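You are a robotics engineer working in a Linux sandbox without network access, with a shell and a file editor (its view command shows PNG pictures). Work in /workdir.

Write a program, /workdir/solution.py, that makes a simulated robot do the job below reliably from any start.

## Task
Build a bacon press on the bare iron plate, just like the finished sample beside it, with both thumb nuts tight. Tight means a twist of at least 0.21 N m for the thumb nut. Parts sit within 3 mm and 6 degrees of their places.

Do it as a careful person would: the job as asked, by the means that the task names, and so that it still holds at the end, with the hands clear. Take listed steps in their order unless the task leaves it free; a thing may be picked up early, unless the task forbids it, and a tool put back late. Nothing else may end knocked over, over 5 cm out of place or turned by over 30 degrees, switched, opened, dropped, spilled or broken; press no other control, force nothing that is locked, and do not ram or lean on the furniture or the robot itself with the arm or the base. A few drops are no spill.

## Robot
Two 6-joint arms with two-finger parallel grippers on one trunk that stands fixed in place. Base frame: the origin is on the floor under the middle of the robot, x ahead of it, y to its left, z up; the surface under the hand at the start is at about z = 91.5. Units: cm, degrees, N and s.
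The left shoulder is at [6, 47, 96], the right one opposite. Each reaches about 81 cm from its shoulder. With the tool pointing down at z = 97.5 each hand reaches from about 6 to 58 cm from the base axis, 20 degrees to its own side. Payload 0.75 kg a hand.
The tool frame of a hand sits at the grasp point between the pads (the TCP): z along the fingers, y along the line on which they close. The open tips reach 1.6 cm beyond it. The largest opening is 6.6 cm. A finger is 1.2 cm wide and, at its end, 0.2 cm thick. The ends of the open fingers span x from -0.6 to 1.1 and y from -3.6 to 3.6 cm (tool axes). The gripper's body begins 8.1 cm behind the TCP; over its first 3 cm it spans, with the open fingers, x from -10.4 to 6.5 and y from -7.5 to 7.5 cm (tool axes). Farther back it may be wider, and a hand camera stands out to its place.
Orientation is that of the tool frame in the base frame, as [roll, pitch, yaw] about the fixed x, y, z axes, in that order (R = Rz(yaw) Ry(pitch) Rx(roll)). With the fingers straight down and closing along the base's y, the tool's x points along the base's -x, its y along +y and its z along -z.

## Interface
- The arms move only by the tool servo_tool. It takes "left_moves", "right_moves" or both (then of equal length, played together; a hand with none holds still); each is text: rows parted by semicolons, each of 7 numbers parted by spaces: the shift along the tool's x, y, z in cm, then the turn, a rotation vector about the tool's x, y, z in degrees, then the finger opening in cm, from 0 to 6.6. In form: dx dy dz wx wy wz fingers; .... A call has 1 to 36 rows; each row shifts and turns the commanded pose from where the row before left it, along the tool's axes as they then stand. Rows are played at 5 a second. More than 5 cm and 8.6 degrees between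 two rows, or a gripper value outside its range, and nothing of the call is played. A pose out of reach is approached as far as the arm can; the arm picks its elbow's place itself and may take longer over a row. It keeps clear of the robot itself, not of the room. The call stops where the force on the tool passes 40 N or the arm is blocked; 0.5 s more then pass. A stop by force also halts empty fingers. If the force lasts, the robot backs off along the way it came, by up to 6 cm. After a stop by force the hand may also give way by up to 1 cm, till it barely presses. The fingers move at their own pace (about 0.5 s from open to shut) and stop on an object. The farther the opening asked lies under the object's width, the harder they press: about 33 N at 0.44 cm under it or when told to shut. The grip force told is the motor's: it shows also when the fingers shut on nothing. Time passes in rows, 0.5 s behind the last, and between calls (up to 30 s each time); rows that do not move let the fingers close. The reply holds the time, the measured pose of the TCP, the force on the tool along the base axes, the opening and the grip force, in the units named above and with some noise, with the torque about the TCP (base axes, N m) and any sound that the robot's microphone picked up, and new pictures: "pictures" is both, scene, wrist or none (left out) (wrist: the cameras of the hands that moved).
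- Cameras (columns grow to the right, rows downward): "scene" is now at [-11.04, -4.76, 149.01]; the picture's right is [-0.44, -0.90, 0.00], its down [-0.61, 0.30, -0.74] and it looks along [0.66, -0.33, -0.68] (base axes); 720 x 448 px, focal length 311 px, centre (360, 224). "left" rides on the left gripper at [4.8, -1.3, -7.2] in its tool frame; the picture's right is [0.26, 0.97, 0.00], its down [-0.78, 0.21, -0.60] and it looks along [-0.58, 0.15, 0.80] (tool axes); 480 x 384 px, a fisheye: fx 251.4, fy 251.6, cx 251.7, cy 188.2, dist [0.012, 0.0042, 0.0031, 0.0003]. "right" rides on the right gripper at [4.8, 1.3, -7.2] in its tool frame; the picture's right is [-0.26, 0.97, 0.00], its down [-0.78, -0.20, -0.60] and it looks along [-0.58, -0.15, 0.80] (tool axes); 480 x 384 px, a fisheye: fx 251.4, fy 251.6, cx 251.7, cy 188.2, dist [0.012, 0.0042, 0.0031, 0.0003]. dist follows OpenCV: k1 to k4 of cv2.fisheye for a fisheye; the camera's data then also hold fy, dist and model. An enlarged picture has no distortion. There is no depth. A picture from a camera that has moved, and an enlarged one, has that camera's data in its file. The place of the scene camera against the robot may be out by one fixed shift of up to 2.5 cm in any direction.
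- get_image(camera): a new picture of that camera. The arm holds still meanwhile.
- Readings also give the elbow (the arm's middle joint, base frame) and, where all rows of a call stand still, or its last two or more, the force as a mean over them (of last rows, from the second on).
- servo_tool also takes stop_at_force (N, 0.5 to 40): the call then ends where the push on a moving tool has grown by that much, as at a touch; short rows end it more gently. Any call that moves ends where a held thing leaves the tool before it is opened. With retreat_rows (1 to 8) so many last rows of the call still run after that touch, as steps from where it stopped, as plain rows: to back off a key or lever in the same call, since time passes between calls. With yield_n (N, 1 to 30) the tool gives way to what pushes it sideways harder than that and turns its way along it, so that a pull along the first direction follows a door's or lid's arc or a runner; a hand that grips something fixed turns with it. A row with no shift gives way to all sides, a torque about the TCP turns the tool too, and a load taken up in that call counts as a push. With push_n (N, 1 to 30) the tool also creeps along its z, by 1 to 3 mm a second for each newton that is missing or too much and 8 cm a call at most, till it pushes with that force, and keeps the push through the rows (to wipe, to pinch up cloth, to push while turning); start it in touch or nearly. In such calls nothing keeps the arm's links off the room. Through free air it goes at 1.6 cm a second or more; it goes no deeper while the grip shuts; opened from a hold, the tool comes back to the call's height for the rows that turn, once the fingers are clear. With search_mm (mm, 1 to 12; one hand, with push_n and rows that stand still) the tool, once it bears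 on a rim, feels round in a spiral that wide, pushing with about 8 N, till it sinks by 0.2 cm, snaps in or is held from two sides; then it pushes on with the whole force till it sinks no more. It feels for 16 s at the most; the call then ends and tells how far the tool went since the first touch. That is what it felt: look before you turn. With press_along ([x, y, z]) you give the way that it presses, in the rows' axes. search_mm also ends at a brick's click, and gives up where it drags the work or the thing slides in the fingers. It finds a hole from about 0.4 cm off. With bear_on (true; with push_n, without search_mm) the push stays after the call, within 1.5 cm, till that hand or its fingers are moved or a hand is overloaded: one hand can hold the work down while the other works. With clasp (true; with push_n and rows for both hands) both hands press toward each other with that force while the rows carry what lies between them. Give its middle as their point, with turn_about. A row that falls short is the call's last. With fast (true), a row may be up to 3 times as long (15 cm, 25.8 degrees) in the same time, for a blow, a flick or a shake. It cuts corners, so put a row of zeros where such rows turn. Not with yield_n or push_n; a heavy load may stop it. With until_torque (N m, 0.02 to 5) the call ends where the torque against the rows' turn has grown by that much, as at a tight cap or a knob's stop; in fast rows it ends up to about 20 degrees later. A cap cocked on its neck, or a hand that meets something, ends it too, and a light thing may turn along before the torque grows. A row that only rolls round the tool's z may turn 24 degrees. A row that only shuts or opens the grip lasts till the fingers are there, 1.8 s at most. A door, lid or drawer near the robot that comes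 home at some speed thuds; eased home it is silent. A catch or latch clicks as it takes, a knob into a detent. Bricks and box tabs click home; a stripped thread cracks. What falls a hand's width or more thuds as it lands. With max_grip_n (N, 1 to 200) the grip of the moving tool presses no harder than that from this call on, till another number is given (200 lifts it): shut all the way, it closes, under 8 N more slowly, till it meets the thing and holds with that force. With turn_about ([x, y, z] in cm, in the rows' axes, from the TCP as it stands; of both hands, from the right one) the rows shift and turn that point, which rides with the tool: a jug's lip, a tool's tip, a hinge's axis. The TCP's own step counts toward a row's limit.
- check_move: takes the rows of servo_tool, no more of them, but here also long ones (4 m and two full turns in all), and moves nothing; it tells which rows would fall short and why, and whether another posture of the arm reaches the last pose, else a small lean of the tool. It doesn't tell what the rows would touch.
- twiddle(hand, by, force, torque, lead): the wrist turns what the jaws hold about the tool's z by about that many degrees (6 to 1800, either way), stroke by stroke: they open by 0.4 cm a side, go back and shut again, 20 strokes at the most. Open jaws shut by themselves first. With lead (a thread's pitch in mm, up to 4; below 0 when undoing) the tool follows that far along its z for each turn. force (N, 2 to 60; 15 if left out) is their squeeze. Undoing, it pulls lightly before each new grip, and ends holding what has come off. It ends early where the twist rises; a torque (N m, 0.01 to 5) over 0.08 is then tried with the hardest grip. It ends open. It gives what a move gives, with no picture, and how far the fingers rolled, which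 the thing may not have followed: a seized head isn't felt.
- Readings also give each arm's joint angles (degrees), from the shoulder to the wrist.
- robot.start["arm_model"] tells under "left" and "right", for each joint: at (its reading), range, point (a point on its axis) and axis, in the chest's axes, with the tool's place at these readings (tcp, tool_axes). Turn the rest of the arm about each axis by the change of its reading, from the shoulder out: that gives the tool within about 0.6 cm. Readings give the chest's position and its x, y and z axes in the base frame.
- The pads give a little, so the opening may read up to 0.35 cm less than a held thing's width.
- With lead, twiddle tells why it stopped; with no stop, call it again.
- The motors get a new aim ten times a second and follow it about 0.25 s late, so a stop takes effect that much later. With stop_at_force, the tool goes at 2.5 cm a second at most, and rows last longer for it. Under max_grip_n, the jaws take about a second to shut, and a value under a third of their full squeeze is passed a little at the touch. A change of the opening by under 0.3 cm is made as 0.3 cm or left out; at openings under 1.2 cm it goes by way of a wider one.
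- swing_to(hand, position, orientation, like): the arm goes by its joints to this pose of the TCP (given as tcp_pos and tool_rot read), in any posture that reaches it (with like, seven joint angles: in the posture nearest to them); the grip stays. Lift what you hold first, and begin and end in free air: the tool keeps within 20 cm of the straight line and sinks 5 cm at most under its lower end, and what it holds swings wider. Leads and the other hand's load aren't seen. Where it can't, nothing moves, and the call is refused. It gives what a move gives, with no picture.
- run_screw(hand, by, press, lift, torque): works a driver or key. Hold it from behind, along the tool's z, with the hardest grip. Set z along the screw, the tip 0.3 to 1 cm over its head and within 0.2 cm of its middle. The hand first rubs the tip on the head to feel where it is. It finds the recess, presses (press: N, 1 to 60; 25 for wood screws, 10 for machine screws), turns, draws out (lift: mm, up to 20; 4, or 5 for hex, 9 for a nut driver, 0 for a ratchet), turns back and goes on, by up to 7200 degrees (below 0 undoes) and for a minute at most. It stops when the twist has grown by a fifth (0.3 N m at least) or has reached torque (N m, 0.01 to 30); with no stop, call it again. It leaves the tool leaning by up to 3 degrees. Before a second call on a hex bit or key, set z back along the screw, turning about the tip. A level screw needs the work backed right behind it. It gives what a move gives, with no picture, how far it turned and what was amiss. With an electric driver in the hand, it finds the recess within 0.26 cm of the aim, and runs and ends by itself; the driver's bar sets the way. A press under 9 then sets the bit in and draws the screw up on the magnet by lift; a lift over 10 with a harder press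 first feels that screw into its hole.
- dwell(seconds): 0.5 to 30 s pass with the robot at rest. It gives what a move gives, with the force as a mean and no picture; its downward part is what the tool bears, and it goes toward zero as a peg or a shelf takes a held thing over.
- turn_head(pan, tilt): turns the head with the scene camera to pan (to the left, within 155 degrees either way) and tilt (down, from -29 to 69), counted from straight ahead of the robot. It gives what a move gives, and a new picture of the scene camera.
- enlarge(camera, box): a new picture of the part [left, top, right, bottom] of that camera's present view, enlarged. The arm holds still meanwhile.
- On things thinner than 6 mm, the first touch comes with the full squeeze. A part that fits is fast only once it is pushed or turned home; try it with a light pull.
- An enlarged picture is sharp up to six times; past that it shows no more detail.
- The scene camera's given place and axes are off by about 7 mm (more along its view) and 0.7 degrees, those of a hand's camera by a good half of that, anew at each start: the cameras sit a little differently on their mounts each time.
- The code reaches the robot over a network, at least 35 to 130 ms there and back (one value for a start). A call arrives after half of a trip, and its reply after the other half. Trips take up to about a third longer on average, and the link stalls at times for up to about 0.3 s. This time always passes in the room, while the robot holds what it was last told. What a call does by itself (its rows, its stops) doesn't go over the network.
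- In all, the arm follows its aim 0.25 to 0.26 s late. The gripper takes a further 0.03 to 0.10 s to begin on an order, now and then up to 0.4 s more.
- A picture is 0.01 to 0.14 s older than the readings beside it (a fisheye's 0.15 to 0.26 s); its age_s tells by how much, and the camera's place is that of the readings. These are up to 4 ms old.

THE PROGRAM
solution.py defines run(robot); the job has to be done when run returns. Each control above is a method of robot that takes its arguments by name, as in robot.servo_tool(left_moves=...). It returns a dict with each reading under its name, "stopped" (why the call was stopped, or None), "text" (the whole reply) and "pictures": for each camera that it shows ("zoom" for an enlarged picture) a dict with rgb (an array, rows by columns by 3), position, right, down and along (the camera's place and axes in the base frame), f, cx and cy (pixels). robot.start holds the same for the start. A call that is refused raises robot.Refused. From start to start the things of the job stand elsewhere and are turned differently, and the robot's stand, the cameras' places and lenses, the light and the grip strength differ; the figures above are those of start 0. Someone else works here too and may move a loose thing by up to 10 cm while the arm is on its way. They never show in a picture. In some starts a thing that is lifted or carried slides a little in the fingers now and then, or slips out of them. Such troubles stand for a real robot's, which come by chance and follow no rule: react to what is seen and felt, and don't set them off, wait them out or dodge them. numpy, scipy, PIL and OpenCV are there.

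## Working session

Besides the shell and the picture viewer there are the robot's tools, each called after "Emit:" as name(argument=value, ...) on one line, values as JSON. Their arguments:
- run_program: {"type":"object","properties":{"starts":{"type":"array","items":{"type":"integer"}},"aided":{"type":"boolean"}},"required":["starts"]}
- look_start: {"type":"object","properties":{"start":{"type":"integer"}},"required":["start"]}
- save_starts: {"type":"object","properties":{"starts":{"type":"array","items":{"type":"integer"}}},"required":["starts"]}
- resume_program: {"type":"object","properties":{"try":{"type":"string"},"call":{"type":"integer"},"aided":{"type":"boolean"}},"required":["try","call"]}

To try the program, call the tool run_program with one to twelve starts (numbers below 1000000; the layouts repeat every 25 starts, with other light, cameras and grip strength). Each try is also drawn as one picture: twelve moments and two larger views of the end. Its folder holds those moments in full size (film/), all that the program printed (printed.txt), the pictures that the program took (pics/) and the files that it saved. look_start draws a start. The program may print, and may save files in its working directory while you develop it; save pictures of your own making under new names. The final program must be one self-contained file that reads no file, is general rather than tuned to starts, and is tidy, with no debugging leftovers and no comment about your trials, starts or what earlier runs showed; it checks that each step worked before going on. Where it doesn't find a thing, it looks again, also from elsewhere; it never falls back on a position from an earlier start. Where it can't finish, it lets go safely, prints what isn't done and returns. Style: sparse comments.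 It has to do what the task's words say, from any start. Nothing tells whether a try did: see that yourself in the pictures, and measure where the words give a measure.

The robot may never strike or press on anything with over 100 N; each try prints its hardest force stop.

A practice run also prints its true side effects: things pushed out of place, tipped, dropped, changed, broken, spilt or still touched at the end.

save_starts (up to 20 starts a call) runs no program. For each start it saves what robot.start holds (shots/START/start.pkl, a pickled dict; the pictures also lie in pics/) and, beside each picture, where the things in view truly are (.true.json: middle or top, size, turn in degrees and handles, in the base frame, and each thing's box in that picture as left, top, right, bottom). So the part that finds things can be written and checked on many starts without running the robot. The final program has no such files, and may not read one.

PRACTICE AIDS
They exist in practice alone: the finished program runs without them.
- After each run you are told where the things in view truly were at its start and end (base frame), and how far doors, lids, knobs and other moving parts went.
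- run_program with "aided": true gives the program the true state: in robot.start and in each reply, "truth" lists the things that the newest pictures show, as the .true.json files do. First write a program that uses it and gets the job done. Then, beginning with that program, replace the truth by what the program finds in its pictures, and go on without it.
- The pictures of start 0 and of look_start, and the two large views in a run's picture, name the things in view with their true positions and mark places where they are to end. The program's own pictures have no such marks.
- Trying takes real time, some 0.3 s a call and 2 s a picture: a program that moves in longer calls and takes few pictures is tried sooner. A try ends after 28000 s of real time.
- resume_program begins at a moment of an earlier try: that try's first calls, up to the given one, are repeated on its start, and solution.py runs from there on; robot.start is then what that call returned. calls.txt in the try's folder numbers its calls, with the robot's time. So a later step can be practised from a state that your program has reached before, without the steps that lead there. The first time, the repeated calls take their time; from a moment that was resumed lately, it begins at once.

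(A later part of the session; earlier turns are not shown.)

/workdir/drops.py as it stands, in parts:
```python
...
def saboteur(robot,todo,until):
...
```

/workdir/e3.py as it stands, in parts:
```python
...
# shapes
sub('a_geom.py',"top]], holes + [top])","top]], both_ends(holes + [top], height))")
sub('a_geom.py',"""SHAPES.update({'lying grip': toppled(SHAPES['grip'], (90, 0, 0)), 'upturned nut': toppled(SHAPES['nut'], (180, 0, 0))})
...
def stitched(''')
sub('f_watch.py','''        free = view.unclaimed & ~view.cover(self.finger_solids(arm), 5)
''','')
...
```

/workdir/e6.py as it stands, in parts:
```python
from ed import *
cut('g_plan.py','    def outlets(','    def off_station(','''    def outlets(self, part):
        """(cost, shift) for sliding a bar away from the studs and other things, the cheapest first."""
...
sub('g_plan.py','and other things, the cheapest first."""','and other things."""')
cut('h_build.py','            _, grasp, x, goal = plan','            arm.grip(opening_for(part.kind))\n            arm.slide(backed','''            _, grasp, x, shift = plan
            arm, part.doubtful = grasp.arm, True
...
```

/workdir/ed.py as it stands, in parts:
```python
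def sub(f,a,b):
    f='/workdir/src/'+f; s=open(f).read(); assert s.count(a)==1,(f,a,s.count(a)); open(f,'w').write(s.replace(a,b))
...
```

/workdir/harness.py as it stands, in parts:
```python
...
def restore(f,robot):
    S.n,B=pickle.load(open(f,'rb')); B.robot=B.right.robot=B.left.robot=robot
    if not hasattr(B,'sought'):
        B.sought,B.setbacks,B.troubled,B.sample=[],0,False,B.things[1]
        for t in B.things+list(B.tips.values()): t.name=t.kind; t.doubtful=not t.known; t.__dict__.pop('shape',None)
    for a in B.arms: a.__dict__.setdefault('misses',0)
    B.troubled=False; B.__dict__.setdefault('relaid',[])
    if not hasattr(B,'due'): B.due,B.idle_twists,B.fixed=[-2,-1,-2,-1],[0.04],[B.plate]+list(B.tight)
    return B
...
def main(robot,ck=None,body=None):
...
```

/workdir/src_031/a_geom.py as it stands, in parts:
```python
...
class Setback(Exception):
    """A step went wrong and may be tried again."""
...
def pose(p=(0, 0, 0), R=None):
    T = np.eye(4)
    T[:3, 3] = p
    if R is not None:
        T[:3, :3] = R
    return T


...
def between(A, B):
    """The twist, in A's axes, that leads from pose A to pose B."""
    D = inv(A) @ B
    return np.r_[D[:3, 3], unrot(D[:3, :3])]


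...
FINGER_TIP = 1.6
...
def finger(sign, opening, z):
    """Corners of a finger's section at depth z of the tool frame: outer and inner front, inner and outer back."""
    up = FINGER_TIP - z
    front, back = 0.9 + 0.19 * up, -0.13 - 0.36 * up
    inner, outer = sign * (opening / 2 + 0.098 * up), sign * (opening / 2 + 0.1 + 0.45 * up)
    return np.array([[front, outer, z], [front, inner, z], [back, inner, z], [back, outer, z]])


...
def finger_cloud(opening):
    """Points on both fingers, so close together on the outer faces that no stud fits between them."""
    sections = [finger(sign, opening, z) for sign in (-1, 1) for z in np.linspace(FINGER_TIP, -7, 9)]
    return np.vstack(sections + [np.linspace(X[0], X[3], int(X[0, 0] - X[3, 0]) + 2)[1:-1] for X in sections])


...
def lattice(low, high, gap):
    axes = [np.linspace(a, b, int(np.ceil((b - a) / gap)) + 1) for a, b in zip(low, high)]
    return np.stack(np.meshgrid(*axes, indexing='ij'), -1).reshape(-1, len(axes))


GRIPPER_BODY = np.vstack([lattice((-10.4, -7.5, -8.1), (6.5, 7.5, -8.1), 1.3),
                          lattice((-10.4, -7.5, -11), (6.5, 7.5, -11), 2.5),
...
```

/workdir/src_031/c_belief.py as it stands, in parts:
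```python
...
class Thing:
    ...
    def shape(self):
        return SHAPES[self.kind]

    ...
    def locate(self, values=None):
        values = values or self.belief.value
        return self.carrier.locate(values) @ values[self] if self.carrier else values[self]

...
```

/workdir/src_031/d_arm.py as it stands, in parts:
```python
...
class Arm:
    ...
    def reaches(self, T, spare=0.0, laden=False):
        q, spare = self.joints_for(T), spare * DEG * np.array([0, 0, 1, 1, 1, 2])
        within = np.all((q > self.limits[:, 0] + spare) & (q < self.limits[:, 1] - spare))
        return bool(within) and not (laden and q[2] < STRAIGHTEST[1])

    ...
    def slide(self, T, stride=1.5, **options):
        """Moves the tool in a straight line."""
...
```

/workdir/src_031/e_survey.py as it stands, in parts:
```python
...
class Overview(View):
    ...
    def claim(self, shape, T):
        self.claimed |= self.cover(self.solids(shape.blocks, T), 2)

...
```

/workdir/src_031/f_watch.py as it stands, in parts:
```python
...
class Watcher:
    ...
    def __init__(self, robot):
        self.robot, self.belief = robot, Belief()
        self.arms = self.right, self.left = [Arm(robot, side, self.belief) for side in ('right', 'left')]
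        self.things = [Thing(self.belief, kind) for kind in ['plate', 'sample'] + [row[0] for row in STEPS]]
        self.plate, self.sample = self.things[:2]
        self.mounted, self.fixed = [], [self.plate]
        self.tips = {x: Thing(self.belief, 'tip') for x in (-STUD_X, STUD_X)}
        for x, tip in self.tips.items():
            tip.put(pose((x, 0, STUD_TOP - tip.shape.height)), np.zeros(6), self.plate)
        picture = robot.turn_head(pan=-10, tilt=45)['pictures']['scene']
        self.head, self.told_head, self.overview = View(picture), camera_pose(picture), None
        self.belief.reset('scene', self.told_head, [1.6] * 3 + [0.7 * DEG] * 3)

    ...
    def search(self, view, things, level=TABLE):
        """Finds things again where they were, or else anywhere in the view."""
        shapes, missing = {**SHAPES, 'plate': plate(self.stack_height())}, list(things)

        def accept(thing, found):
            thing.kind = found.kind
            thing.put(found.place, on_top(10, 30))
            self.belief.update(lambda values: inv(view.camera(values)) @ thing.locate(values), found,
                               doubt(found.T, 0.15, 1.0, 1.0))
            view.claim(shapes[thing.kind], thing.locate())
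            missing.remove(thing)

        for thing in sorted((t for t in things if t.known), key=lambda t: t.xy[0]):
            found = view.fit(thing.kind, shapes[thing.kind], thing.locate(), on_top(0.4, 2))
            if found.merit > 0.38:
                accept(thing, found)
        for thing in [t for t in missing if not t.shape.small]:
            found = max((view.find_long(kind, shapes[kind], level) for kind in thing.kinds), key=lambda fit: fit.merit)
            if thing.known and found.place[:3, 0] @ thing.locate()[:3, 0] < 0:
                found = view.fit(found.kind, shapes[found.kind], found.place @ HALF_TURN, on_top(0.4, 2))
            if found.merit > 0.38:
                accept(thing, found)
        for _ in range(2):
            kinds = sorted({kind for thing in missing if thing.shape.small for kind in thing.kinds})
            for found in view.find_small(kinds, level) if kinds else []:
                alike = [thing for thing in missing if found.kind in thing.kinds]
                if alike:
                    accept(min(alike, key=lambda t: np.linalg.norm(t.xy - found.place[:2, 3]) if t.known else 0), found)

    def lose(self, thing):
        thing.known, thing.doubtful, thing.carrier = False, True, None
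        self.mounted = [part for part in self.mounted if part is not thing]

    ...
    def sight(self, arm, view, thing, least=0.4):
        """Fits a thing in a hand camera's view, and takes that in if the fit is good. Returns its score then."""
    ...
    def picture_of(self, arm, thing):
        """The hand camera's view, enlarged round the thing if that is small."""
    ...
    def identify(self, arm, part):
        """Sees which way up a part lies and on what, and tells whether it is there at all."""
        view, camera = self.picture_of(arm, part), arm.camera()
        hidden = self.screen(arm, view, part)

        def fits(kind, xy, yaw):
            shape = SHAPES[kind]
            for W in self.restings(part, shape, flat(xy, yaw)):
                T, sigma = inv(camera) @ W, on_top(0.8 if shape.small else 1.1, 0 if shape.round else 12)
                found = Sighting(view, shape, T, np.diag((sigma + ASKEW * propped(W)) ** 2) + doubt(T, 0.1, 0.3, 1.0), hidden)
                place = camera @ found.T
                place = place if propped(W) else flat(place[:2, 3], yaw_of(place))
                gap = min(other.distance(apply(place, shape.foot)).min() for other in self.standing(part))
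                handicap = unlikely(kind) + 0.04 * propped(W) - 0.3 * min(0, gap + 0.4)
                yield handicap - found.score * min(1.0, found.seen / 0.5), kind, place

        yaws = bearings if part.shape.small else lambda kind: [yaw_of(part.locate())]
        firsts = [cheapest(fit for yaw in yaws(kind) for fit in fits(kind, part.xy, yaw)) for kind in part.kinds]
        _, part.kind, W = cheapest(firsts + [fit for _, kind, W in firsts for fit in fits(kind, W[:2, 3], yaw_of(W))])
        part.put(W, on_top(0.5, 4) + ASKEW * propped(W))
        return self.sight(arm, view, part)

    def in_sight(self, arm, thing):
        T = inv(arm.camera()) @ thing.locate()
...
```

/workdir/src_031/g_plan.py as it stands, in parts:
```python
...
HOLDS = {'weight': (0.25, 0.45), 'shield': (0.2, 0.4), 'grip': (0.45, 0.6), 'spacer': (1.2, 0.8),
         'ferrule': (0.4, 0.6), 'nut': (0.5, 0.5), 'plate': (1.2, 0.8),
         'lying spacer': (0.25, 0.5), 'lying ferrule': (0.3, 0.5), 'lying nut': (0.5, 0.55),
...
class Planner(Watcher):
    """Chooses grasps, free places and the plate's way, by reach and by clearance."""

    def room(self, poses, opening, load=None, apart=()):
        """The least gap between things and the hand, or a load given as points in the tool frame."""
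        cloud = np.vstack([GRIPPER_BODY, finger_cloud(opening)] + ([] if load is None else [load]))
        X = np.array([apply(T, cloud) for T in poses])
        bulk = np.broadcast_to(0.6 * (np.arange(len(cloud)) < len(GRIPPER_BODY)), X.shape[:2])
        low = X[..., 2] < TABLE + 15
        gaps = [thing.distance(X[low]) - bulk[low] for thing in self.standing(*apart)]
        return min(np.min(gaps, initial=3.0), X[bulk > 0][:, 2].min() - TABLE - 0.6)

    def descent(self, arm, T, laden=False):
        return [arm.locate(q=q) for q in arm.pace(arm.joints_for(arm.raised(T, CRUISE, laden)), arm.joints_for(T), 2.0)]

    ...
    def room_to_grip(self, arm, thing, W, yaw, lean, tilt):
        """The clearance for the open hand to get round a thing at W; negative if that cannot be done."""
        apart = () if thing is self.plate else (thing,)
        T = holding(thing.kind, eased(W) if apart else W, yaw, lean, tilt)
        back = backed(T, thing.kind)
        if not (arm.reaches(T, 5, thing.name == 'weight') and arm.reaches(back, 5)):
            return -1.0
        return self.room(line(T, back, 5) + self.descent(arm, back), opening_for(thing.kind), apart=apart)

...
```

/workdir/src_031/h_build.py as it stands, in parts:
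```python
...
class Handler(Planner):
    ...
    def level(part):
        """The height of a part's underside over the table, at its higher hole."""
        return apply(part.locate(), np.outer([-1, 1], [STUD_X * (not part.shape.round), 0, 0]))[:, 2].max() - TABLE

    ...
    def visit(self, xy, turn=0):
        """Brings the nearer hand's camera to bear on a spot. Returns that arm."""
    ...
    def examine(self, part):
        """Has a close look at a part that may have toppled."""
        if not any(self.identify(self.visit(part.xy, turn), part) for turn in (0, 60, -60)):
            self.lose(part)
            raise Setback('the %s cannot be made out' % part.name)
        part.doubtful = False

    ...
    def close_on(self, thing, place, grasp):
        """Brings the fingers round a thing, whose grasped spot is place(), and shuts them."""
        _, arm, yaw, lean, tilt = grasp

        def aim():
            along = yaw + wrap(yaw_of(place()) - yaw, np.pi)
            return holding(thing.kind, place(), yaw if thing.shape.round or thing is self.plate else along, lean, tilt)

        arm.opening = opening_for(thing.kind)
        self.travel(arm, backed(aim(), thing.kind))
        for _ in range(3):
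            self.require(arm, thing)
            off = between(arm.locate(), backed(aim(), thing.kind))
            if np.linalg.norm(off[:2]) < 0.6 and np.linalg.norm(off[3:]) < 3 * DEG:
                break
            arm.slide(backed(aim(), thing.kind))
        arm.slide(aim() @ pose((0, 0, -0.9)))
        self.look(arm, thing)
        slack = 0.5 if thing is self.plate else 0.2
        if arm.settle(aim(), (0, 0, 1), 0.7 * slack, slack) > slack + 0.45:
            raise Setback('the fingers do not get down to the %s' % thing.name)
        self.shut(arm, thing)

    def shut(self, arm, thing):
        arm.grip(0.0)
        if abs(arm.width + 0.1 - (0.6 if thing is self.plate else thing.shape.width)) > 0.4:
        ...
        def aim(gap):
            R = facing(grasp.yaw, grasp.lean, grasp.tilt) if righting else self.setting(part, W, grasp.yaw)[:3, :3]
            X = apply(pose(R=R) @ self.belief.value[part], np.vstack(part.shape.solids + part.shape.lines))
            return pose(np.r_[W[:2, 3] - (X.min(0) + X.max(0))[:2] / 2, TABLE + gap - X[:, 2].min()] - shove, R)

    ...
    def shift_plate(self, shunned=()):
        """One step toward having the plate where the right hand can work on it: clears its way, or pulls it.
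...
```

```bash
cd /workdir && cat src/i_build.py
```

```text
# ---------------------------------------------------------------- building

AMPLE, FIRM = 0.36, 0.26  # N m, as felt: a twist that is plenty, and one that is enough if the fingers then slip


class Builder(Handler):
    """Stacks the parts on the studs and tightens the nuts."""

    def __init__(self, robot):
        super().__init__(robot)
        self.sought, self.relaid, self.setbacks, self.troubled = [], [], 0, False
        self.idle_twists = [0.04]
        self.due = [-2, -1, -2, -1]  # tightening one nut can ease the other, so each gets a second turn

    def take_aim(self, part, x, yaw, move):
        """Measures the held part, the plate and the tips of the studs from the side, and ends above them."""
        arm, studs, views = self.right, [x] if part.shape.round else [-STUD_X, STUD_X], 0
        for i, T in enumerate(islice(self.viewpoints(arm, self.setting(part, self.on_stud(x, HOVER), yaw), studs), 4)):
            (arm.slide if i else move)(T)
            if not i:
                self.check_held(arm)
            if (self.look if views else self.look_twice)(arm, self.plate):
                views += 1
                for tip in (self.tips[stud] for stud in studs):
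                    if self.in_sight(arm, tip):
                        self.look(arm, tip)
            if views == len(studs):
                break
        if not views:
            raise Setback('the plate is not where it was')
        arm.slide(self.setting(part, self.on_stud(x, HOVER), yaw))
        self.look(arm, self.plate)

    def hop(self, part, W, yaw, level, count, nudge):
        """Tries to get the held part down past a level where its holes may catch. Later tries are set off from W."""
        arm, radius = self.right, (nudge + 0.007 * count) * bool(count)
        W = flat(W[:2, 3] + radius * unit(2.4 * count), yaw_of(W) + 0.6 * DEG * np.sin(4 * count))

        def aim(height):
            return self.setting(part, shifted(W, (level + height) * UP), yaw)

        arm.slide(aim(0.8), 0.5)
        arm.settle(aim(0.4), self.belief.value[part][:3, 3], 0.05)
        arm.slide(aim(-0.3), 0.25, learn=False)
        arm.slide(shifted(arm.locate(), (aim(-0.95) - arm.locate())[2, 3] * UP), 0.25, learn=False, press=True)
        self.check_held(arm, pushed=True)
        return self.level(part) < level - 0.4

    def thread(self, part, x, yaw):
        """Brings the held part's holes over the tips of the studs."""
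        arm, tips = self.right, STUD_TOP - 0.7 * (part.kind == 'shield')
        self.take_aim(part, x, yaw, partial(self.travel, arm))
        for count in range(13):
            if count % 4 == 1:
                arm.lift(HOVER - self.level(part))
                self.take_aim(part, x, yaw, arm.slide)
            if self.hop(part, self.on_stud(x, 0), yaw, tips, count, 0.11):
                return
        raise Setback('the %s does not go on the stud' % part.name)

    def lower(self, part, seat, yaw):
        """Lets the held part down its studs in stages, easing it past any place where it catches."""
        arm, counts = self.right, iter(range(1, 21))
        for _ in range(16):
            W, goal = flat(part.xy, yaw_of(part.locate())), self.level(part) - 1.3
            last = goal < seat + 0.1
            arm.slide(self.setting(part, shifted(W, (seat - 0.25 if last else goal) * UP), yaw), 0.5, learn=False, press=last)
            # A bar that catches at one end swings in the fingers, so that the hand shows only half of it.
            felt = seat + (part.locate()[2, 3] - TABLE - seat) * (2 if last and not part.shape.round else 1)
            if last or felt > goal + 0.5:
                self.see_held(arm, pushed=True)
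            level = max(felt, self.level(part))
            if not arm.holds or last and level < seat + 0.7:
                return
            if level > goal + 0.5 and not any(self.hop(part, W, yaw, level, count, 0.05) for count in counts):
                break
        raise Setback('the %s sticks on the stud' % part.name)

    def mount(self, part, x, seat, grasp):
        self.thread(part, x, grasp.yaw)
        if part.kind == 'nut':
            self.right.held = None
            part.put(pose((x, 0, seat)), IN_HAND * [1, 1, 3, 1, 1, 1], self.plate)
            self.mounted.append(part)
            return self.run_down(part, seat)
        self.lower(part, seat, grasp.yaw)
        self.let_go(self.right, pose((x, 0, seat)), IN_HAND, self.plate)
        if not self.seated(part, seat + 0.7):
            self.take(part, grasp)
            raise Setback('the %s does not lie on its seat' % part.name)
        self.mounted.append(part)

    def seated(self, part, level):
        """Draws the open hand back from a part on the studs, and sees that the part is no higher than the level."""
        arm = self.right
        arm.lift(3.0)
        self.belief.loosen(part, [0, 0, 0.25, 0, 0, 0])
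        seen = self.look(arm, part)
        arm.lift(max(0.5, TABLE + HOVER + 1.6 - arm.locate()[2, 3]))
        if not seen or self.level(part) > level - 0.2:
            self.belief.loosen(part, [0, 0, 0.5, 0, 0, 0])
            self.look(arm, self.plate)
            self.look(arm, part)
        return self.level(part) < level

    def run_down(self, nut, seat):
        """Turns the nut that the fingers hold, stroke by stroke, until it bears on the grip."""
        arm, (start, end) = self.right, self.right.limits[5]
        height = TABLE + seat + 0.6 + FINGER_TIP
        for stroke in range(14):
            stopped = arm.roll(end, 16 * DEG, until_torque=0.12)
            if not stopped:
                self.idle_twists.append(arm.twist)
            if stopped or not stroke:
                arm.relax()
            arm.grip(opening_for('nut'))
            if stopped:
                self.belief.loosen(self.plate, on_top(0.2, 1.5))
                if not self.seated(nut, seat + 0.4):
                    raise Setback('the nut binds above its seat')
                return self.fixed.append(nut)
            arm.roll(start, 23 * DEG)
            if abs(height - arm.locate()[2, 3]) > 0.15:
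                arm.settle(shifted(arm.locate(), (height - arm.locate()[2, 3]) * UP), (0, 0, 1), 0.15, 0.15)
            self.shut(arm, nut)
        raise Setback('the nut does not go down')

    def close_on_nut(self, nut, offset=0.0):
        yaw = self.right.outward(nut.xy)
        self.belief.loosen(nut, [0, 0, 0.1 if nut in self.fixed else 0.3, 0, 0, 0])
        self.close_on(nut, lambda: flat(nut.xy + offset * unit(yaw), z=nut.locate()[2, 3]), Grasp(0, self.right, yaw, 0, 0))

    def wrench(self):
        """Turns the held nut on in small steps while the pads stay on it. Returns the twists that were felt."""
        arm, origin, twists = self.right, self.right.locate(), [0.0]
        while len(twists) < 15 and twists[-1] < AMPLE:
            arm.roll(arm.order[5] + 4 * DEG, 4 * DEG)
            if not arm.width > 2.4:
                break
            twists.append(arm.twist - np.median(self.idle_twists))
            if np.linalg.norm((arm.locate() - origin)[:3, 3]) > 0.35:
                break
        arm.relax()
        return np.array(twists)

    def tighten(self, nut):
        """Grips a nut in the middle of the pads and turns it, again and again, until it resists firmly."""
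        for _ in range(5):
            self.close_on_nut(nut, 0.2)
            twists = self.wrench()
            self.right.grip(opening_for('nut'))
            self.right.lift(4.0)
            self.belief.loosen(self.plate, on_top(0.2, 1.5))
            peaks = np.maximum.accumulate(twists)
            if peaks[-1] >= AMPLE or np.any((peaks >= FIRM) & (twists < peaks - 0.08)):
                return self.due.pop()
            if peaks[-1] < 0.08 and len(twists) > 6:
                return self.fixed.remove(nut)
        raise Setback('the nut does not get tight')

    def find_on_stud(self, part):
        """Sees whether a lost part sits on the stud that it was meant for."""
        name, x, seat = STEPS[len(self.mounted)]
        for turn in (-50, 50) if part.name == name and self.plate.known else ():
            arm = self.visit(self.on_stud(x, 0)[:2, 3] + 5 * unit(self.right.outward(self.plate.xy)), turn)
            part.kind = name
            part.put(pose((x, 0, seat)), IN_HAND * [1, 1, 3, 1, 1, 1], self.plate)
            if self.sight(arm, self.picture_of(arm, part), part, 0.5):
                part.doubtful = False
                return self.mounted.append(part)
            self.lose(part)

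    def seek(self, thing):
        if self.sought.count(thing) > 2:
            raise Hopeless('the %s is nowhere to be seen' % thing.name)
        if thing.doubtful:
            self.find_on_stud(thing)
        if not thing.known:
            self.scout(thing)
        if not thing.known:
            self.sought.append(thing)

    def add_part(self):
        """Mounts the next part, or first brings it, or something that hems it in, to a better place."""
        name, x, seat = STEPS[len(self.mounted)]
        parts = [part for part in self.loose() if part.name == name]
        if not parts:
            return self.seek(next(thing for thing in self.things if thing.name == name and not thing.known))
        plan = cheapest(self.plan_mount(part, x, seat) for part in parts if part.kind == name)
        if plan:
            _, part, take, leave = plan
            self.take(part, take)
            return self.mount(part, x, seat, leave)
        self.make_way(parts)

    def make_way(self, parts):
        """Moves one of the parts, or else the nearest thing that may be in the way."""
        feet = np.vstack([apply(part.locate(), part.shape.foot) for part in parts])
        ranks = {other: max(0, other.distance(feet).min()) + 6 * self.relaid.count(other)
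                 for other in self.loose() + [self.plate] * (self.stack_height() < 8)}
        ranks.update({part: 6 * max(0, self.relaid.count(part) - 2) - 1 for part in parts})
        for thing in sorted((thing for thing in ranks if ranks[thing] < 18), key=ranks.get):
            if self.shift_plate(parts) if thing is self.plate else self.relay(thing) or self.drag(thing):
                return self.relaid.append(thing)
        raise Setback('no %s can be reached' % parts[0].name)

    def advance(self):
        """Does the next thing that is due."""
        for arm in self.arms:
            if arm.held:
                return self.set_aside(arm)
        if not self.right.calibrated:
            return self.calibrate(self.right)
        for thing in self.things:
            if not thing.known and (thing is self.plate or thing not in self.sought):
                return self.seek(thing)
            if thing.known and thing.doubtful:
                return self.examine(thing)
        for nut, (name, _, seat) in zip(self.mounted, STEPS):
            if name == 'nut' and nut not in self.fixed:
                self.close_on_nut(nut)
                return self.run_down(nut, seat)
        if len(self.mounted) == len(STEPS):
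            self.due.append(self.due.pop(0))
            return self.tighten(self.mounted[self.due[-1]])
        if self.off_station(self.plate.locate()) < 0:
            return self.add_part()
        if not self.shift_plate():
            raise Setback('there is no way to bring the plate within reach')

    def empty_hands(self):
        for arm in self.arms:
            if arm.held:
                self.set_aside(arm)

    def attempt(self, *actions):
        """Does the actions in turn, and tells whether that went without a setback."""
        try:
            for action in (self.recover,) * self.troubled + actions:
                action()
            self.troubled = False
        except (Setback, self.robot.Refused) as setback:
            print('Setback: %s.' % setback)
            self.setbacks, self.troubled = self.setbacks + 1, True
        return not self.troubled

    def work(self):
        for _ in range(120):
            if not self.due:
                return
            if self.setbacks > 24:
                break
            self.attempt(self.go_home, self.survey, self.advance)
        raise Hopeless('too much has gone wrong')

    def finish(self):
        any(self.attempt(self.empty_hands, self.go_home) for _ in range(4))
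        undone = ['mounting a ' + name for name, _, _ in STEPS[len(self.mounted):]] + ['tightening the nuts']
        print('Not done: %s.' % ', '.join(undone) if self.due else 'The press is built and both nuts are tight.')


def run(robot):
    builder = Builder(robot)
    try:
        builder.work()
    except Hopeless as reason:
        print('Giving up: %s.' % reason)
    finally:
        builder.finish()
```

```bash
cd /workdir && cat > e1.py <<'EOF'
from ed import *
# palm
sub('a_geom.py','''    """Points on both fingers, so close together on the outer faces that no stud fits between them."""
    sections = [finger(sign, opening, z) for sign in (-1, 1) for z in np.linspace(FINGER_TIP, -7, 9)]
    return np.vstack(sections + [np.linspace(X[0], X[3], int(X[0, 0] - X[3, 0]) + 2)[1:-1] for X in sections])
''','''    """Points on the palm and both fingers, so close together on the outer faces that no stud fits between them."""
    sections = [finger(sign, opening, z) for sign in (-1, 1) for z in np.linspace(FINGER_TIP, -7, 9)]
    faces = [np.linspace(X[0], X[3], int(X[0, 0] - X[3, 0]) + 2)[1:-1] for X in sections]
    return np.vstack(sections + faces + [PALM])
''')
sub('a_geom.py','''GRIPPER_BODY = np.vstack(''','''PALM = lattice((-2.5, -4, -7.1), (2, 4, -7.1), 0.75)
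GRIPPER_BODY = np.vstack(''')
sub('g_plan.py',"'plate': (1.2, 0.8)","'plate': (1.6, 0.8)")
# ghosts, fumbles
sub('f_watch.py','''        self.mounted, self.fixed = [], [self.plate]
''','''        self.mounted, self.fixed = [], [self.plate]
        self.phantoms = []  # (shape, pose) of what was taken for a part but is none
''')
sub('f_watch.py','''            if found.merit > 0.38:
                accept(thing, found)
        for thing in [t for t in missing if not t.shape.small]:
''','''            if found.merit > 0.38:
                accept(thing, found)
            elif found.seen < 0.3:
                missing.remove(thing)
        for phantom in self.phantoms:
            view.claim(*phantom)
        for thing in [t for t in missing if not t.shape.small]:
''')
sub('f_watch.py','''        return self.sight(arm, view, part)

    def in_sight''','''        return self.sight(arm, view, part, 0.4 if part.shape.small else 0.54)

    def in_sight''')
sub('h_build.py','''        if not any(self.identify(self.visit(part.xy, turn), part) for turn in (0, 60, -60)):
            self.lose(part)
''','''        supposed = part.shape, part.locate()
        if not any(self.identify(self.visit(part.xy, turn), part) for turn in (0, 60, -60)):
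            self.phantoms.append(supposed)
            self.lose(part)
''')
sub('i_build.py','''        if not thing.known:
            self.sought.append(thing)
''','''        if not thing.known:
            self.sought.append(thing)
            self.phantoms.clear()
''')
sub('i_build.py','''            if self.sight(arm, self.picture_of(arm, part), part, 0.5):
''','''            seen = self.sight(arm, self.picture_of(arm, part), part, 0.55)
            if seen and (name == 'nut' or abs(self.level(part) - seat) < 0.45):
''')
sub('g_plan.py','''    """Chooses grasps, free places and the plate's way, by reach and by clearance."""
''','''    """Chooses grasps, free places and the plate's way, by reach and by clearance."""

    def __init__(self, robot):
        super().__init__(robot)
        self.fumbles = []  # tool poses at which a grasp has failed
''')
sub('g_plan.py','''        if not (arm.reaches(T, 5, thing.name == 'weight') and arm.reaches(back, 5)):
            return -1.0
''','''        fumbles = sum(np.linalg.norm(between(F, T) * [1, 1, 0.5, 8, 8, 8]) < 1.7 for F in self.fumbles)
        if fumbles > 1 or not (arm.reaches(T, 5, thing.name == 'weight') and arm.reaches(back, 5)):
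            return -1.0
''')
sub('h_build.py','''        arm.slide(aim() @ pose((0, 0, -0.9)))
''','''        self.fumbles.append(aim())
        arm.slide(aim() @ pose((0, 0, -0.9)))
''')
sub('h_build.py','''        self.shut(arm, thing)

    def shut''','''        self.shut(arm, thing)
        self.fumbles.pop()

    def shut''')
sub('i_build.py','''        raise Setback('no %s can be reached' % parts[0].name)
''','''        self.fumbles.clear()
        raise Setback('no %s can be reached' % parts[0].name)
''')
sub('i_build.py','''        if not self.shift_plate():
''','''        if not self.shift_plate():
            self.fumbles.clear()
''')
EOF
python3 e1.py && sed -i "s/B.troubled=False; B.__dict__.setdefault('relaid',\[\])/B.troubled=False; [B.__dict__.setdefault(k,[]) for k in ('relaid','phantoms','fumbles')]/" harness.py && cat t18.py && cat t31.py && cat dev.py
```

```text
# Monte Carlo of the planner: estimate bias and things moved by someone else
from t3 import *
import harness, random
N=int(os.environ.get('N',9))
def we(B,g,W):
    T=holding('weight',W,*g[2:]); return '(e%d,d%.0f)'%(g.arm.joints_for(T)[2]/DEG,np.linalg.norm((T-B.haul(g.arm,B.things[2],W,T)[1])[:3,3]))
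def simulate(k,seed,verbose=False):
    rng=np.random.default_rng(seed*100+k); B=world(k); acts=[]; t0=time.time(); S.out=open('/dev/null','w')
    bias=rng.normal(0,0.9,2)*bool(seed); B.overview.edge+=1.6+bias[0]
    for t in B.things:
        if t.known: t.put(shifted(t.locate(),np.r_[bias,0]),on_top(1,1))
    B.sought=[B.sample]
    for a in B.arms: a.calibrated=True
    moves=[1] if seed else []
    def take(part,g):
        if moves and rng.random()<(0.5 if part.name=='weight' else 0.15):
            moves.pop()
            for _ in range(200):
                W=flat(part.xy+rng.uniform(5,10)*unit(rng.uniform(0,7)),yaw_of(part.locate())); X=apply(W,part.shape.foot)
                if min(o.distance(X).min() for o in B.standing(part))>1.5 and B.overview.on_table(X-[2,0,0]).all() and X[:,0].max()<66:
                    part.put(W,on_top(1,1)); acts.append('MOVED:%s>%d,%d'%(part.kind[:2],*part.xy)); raise Setback('moved')
        g.arm.held=part; part.carrier=None; g.arm.origin=(part.locate(),g); acts.append('%s:%s%d%s'%(g.arm.side[0],part.kind[:2],round(g.lean/DEG),'t'*bool(g.tilt)))
        if part.kind=='weight': acts[-1]+=we(B,g,part.locate())
    def low(part,g,goal):
        if part.kind=='weight' or not os.environ.get('LOW'): return
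        arm=g.arm; W,take=arm.origin; T=holding(part.kind,W,*take[2:]); q=arm.q; arm.q=arm.joints_for(shifted(T,CARRY*UP)); part.put(inv(T)@W,IN_HAND,arm); w=arm.width; arm.width=part.shape.width
        t=time.process_time(); way=B.low_way(arm,goal); t=time.process_time()-t; path=[arm.q]+way+[arm.joints_for(goal)]
        fine=[arm.locate(q=a+(b-a)*s) for a,b in zip(path,path[1:]) for s in (0.25,0.5,0.75,1)]
        load=apply(B.belief.value[part],part.shape.foot); Q=np.array(way)
        out=np.maximum(arm.limits[:,0]-Q,Q-arm.limits[:,1]).max(0)/DEG
        z=np.array([apply(P,load)[:,2].min()-TABLE for P in fine])
        print('LOW',k,part.kind,len(way),'room %.1f'%B.room(fine[4:-4] or fine,arm.width,load),'over %.0f j%d'%(out.max(),out.argmax()),'z min %.1f mean %.1f'%(z.min(),z.mean()),'%.1fs'%t,file=sys.stderr)
        arm.q=q; arm.width=w; part.put(W,on_top(1,1))
    def put_down(W,g,righting=False):
        low(g.arm.held,g,g.arm.raised(holding(g.arm.held.kind,W,*g[2:]),5.0))
        arm=g.arm; part=arm.held; part.put(flat(W[:2,3],g.yaw),on_top(1,1)); arm.held=None; acts[-1]+='>%d,%d'%tuple(W[:2,3])
        if part.kind=='weight': acts[-1]+=we(B,g,W)
    def mount(part,x,seat,g):
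        low(part,g,holding(part.kind,B.on_stud(x,HOVER),*g[2:]))
        if part.kind=='weight': acts[-1]+='(m%d)'%(g.arm.joints_for(holding('weight',B.on_stud(0,HOVER),*g[2:]))[2]/DEG)
        B.right.held=None; part.put(pose((x,0,seat)),IN_HAND,B.plate); B.mounted.append(part); B.fixed+=[part]*(part.kind=='nut'); acts[-1]+='!'
    def pull(x,g,shift):
        arm,lean=g.arm,g.lean; P=B.sweep(x,shift)[-1-(rng.random()<.5)]; B.plate.put(P,on_top(1,1)); acts.append('%s:PULL%d>%d,%d'%(arm.side[0],round(lean/DEG),*B.plate.xy))
    def drag(part):
        plan=not part.shape.small and B.plan_drag(part)
        if plan: part.put(shifted(part.locate(),plan[3]),on_top(1,1)); acts.append('%s:DRAG%s>%d,%d'%(plan[1].arm.side[0],part.kind[:2],*part.xy))
        return bool(plan)
    B.take,B.put_down,B.mount,B.pull,B.drag=take,put_down,mount,pull,drag
    while len(B.mounted)<N and len(acts)<N*2+14:
        try: B.advance()
        except Setback as e:
            if str(e)!='moved': acts.append('SETBACK %s'%e); break
    print('OK  ' if len(B.mounted)==N else 'FAIL',k,seed,len(acts),'%.0fs'%(time.time()-t0),' '.join(acts),flush=True)
    return B
if __name__=='__main__':
    for seed in map(int,sys.argv[1].split(',')):
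        for k in map(int,sys.argv[2:] or range(25)): simulate(k,seed)
from harness import *
import re
for d in sys.argv[1:]:
    lines=open(d+'/dev.txt').read().split('\n'); cks=sorted(int(f[2:6]) for f in os.listdir(d) if f.startswith('ck')); seen=set()
    for i,l in enumerate(lines):
        m=re.match(r' *(\d+) +[\d.]+ +take weight\[.*\] \([\d.]+,right,([-\d.]+),([-\d.]+),([-\d.]+)\)',l)
        if not m: continue
        n=int(m[1]); B=pickle.load(open(d+'/ck%04d.pk'%max(c for c in cks if c<n),'rb'))[1]; go=None
        for k in lines[i+1:]:
            if ' go r' in k: go=k
            if 'grip 0.0' in k or 'PRINT' in k: break
        if not go: continue
        v=[np.array(x.split(),float) for x in re.findall(r'\[([^\]]*)\]',go)]; T=pose(v[0],facing(*map(float,m.groups()[1:])))
        tips=[apply(inv(T),B.on_stud(x,STUD_TOP)[:3,3]) for x in (-STUD_X,STUD_X)]; tips=[t for t in tips if abs(t[1])<8 and -11<t[0]<7]
        if tips and (key:=tuple(np.round(tips[0]/1.5))) not in seen: seen.add(key); print(d[5:],n,'miss z %.2f'%v[1][2],*[t.round(1) for t in tips],k[11:50])
import pickle,glob,sys,time
def build():
    return ''.join(open(f).read() for f in sorted(glob.glob('/workdir/src/*.py')))
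for _f in sorted(glob.glob('/workdir/src/*.py')): exec(compile(open(_f).read(),_f,'exec'))
np.set_printoptions(precision=2,suppress=True,linewidth=220)
def draw(view,sightings,scale=1):
    im=cv2.resize(np.clip(view.rgb,0,255).astype(np.uint8),None,fx=scale,fy=scale,interpolation=cv2.INTER_CUBIC)
    for s in sightings:
        if hasattr(s,'points'):
            for u,w in zip(*s.points): cv2.circle(im,tuple(np.round((u+.5)*scale*8-4).astype(int)),7,(0,255,0) if w>0.25 else (255,0,0),-1,cv2.LINE_AA,3)
    return im
def sheet(ims,cols,name='/workdir/pics/m.png'):
    h=max(i.shape[0] for i in ims); w=max(i.shape[1] for i in ims)
    ims=[cv2.copyMakeBorder(i,0,h-i.shape[0],0,w-i.shape[1],0) for i in ims]
    while len(ims)%cols: ims.append(np.zeros((h,w,3),np.uint8))
    cv2.imwrite(name,np.vstack([np.hstack(ims[i:i+cols]) for i in range(0,len(ims),cols)])[...,::-1])
```

```bash
cd /workdir && (N=1 timeout 550 python3 t18.py 0 > mc0.txt 2>&1 & N=1 timeout 550 python3 t18.py 1 > mc1.txt 2>&1; wait); grep -c OK mc0.txt mc1.txt; grep -v ^OK mc0.txt mc1.txt | cut -c1-250; cut -c1-170 mc0.txt | head -30
```

```text
mc0.txt:25
mc1.txt:25
OK   0 0 5 8s r:sp0>44,-44 r:gr0>48,-52 r:PULL0>43,-25 r:we45(e56,d8)>44,-62(e131,d0) r:we0(e96,d0)(m70)!
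OK   1 0 4 10s r:gr0>54,-44 r:PULL15>43,-24 r:we45(e56,d11)>54,-56(e110,d0) r:we0(e72,d0)(m71)!
OK   2 0 10 9s r:sp0>48,-50 r:nu0>42,-54 r:fe0>54,-54 r:fe0>48,-58 r:gr30>52,-64 r:PULL30>48,-14 r:PULL0>44,-29 l:we45(e93,d0)>50,-4(e43,d16) r:we30(e51,d6)>56,-40(e94,d0
OK   3 0 7 11s r:fe0>46,-42 r:sp0>54,-42 r:gr0>42,-48 r:PULL15>43,-18 r:PULL15>40,-23 r:we45t(e58,d10)>52,-30(e113,d0) r:we0(e71,d0)(m75)!
OK   4 0 6 13s r:fe0>46,-42 r:nu0>42,-48 r:gr0>54,-44 r:PULL30>45,-24 l:we30(e92,d0)>42,-4(e54,d8) r:we-15(e63,d2)(m62)!
OK   5 0 7 17s r:sp0>42,-40 r:gr0>54,-38 r:nu15>42,-48 r:PULL15>39,-19 l:we15(e84,d0)>38,2(e65,d1) r:we15(e51,d5)>54,-50(e86,d0) r:we0(e75,d0)(m71)!
OK   6 0 5 11s r:gr0>48,-46 r:PULL15>46,-26 r:PULL0>46,-28 l:we45(e89,d0)>42,-8(e59,d10) r:we0(e55,d2)(m67)!
OK   7 0 8 12s r:fe0>42,-40 r:sp0>50,-36 r:gr0>54,-42 r:nu0>42,-48 r:PULL30>44,-12 r:PULL0>39,-22 l:we30(e103,d0)>40,-6(e51,d9) r:we0(e56,d3)(m74)!
OK   8 0 6 10s r:fe0>46,-48 r:sp0>54,-46 r:nu0>50,-54 r:PULL15>46,-28 l:we45(e88,d0)>48,-6(e44,d16) r:we-15(e49,d5)(m57)!
OK   9 0 6 12s r:sp0>42,-56 r:gr0>52,-60 r:PULL15>50,-25 r:PULL0>50,-39 l:we45(e80,d0)>44,-12(e50,d11) r:we0(e63,d0)(m64)!
OK   10 0 6 10s r:fe0>44,-38 r:nu0>50,-34 r:PULL0>40,-21 l:we15t(e65,d1)>42,0(e46,d7) r:we15(e46,d6)>54,-46(e82,d0) r:we0(e75,d0)(m73)!
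OK   11 0 4 7s r:nu0>46,-46 r:PULL0>40,-21 l:we30(e85,d0)>38,-4(e64,d4) r:we0(e54,d3)(m71)!
OK   12 0 7 14s r:sp0>42,-48 r:gr0>54,-48 r:fe0>44,-56 r:PULL30>47,-15 r:PULL0>47,-31 l:we30(e97,d0)>42,-6(e45,d10) r:we0(e50,d3)(m69)!
OK   13 0 9 7s r:fe0>42,-42 r:nu0>48,-46 r:gr0>42,-52 r:fe0>52,-40 r:nu0>54,-50 r:sp0>54,-58 r:PULL15>41,-24 r:we45(e64,d8)>46,-66(e123,d0) r:we0(e86,d0)(m75)!
OK   14 0 6 14s r:sp0>42,-44 r:gr0>54,-42 r:PULL15>45,-24 l:we30(e94,d0)>44,-4(e46,d8) r:we15(e55,d4)>44,-54(e114,d0) r:we0(e101,d0)(m66)!
OK   15 0 4 7s r:PULL15>45,-24 l:we30(e76,d0)>44,-4(e47,d10) r:we15(e55,d4)>42,-48(e119,d0) r:we0(e107,d0)(m64)!
OK   16 0 6 11s r:gr0>42,-40 r:fe30>54,-38 l:PULL45>49,-11 r:PULL15>42,-27 l:we45(e117,d0)>38,-12(e63,d8) r:we0(e78,d0)(m76)!
OK   17 0 8 16s r:fe0>50,-32 r:fe0>44,-36 r:sp0>54,-38 r:gr0t>44,-44 r:PULL30>40,-13 r:PULL0>38,-20 l:we30(e100,d0)>38,-2(e57,d7) r:we-15(e62,d2)(m59)!
OK   18 0 6 10s r:fe0>44,-52 r:sp0>52,-52 r:PULL15>49,-26 r:PULL0>48,-32 l:we30t(e73,d0)>44,-6(e49,d8) r:we-15(e54,d6)(m61)!
OK   19 0 7 10s r:fe0>48,-50 r:fe0>42,-54 r:gr15>54,-54 r:PULL30>51,-22 r:PULL30>44,-35 l:we45(e79,d0)>48,-6(e44,d16) r:we-15(e49,d8)(m63)!
OK   20 0 5 9s r:sp0>42,-50 r:nu0>54,-34 r:PULL15>38,-24 l:we45(e103,d0)>48,-10(e45,d12) r:we-15(e51,d6)(m74)!
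OK   21 0 4 5s r:gr0>50,-50 r:PULL15>49,-32 r:we45(e61,d10)>40,-60(e140,d0) r:we0(e107,d0)(m63)!
OK   22 0 6 5s r:nu0>52,-40 r:sp0>42,-48 r:fe0>50,-48 r:gr0>54,-54 r:PULL15>38,-21 r:we-15(e47,d5)(m69)!
OK   23 0 8 8s r:fe0>42,-44 r:gr0>54,-46 r:sp0>42,-52 r:sp15>54,-54 r:PULL15>46,-24 r:PULL0>43,-30 l:we45(e111,d0)>38,-14(e54,d10) r:we0(e82,d0)(m77)!
OK   24 0 6 12s r:sp0>52,-36 r:nu0>42,-46 r:PULL15>40,-23 l:we30(e91,d0)>42,-2(e61,d6) r:we15(e54,d4)>54,-46(e87,d0) r:we0(e75,d0)(m74)!
```

```bash
cd /workdir && cat > solution.py <<'EOF'
import sys; sys.path.insert(0,'/workdir')
from drops import *
def run(robot):
    saboteur(robot,['spacer','shield','ferrule','grip','nut'],99); main(robot)
EOF
```

```text
(no output)
```

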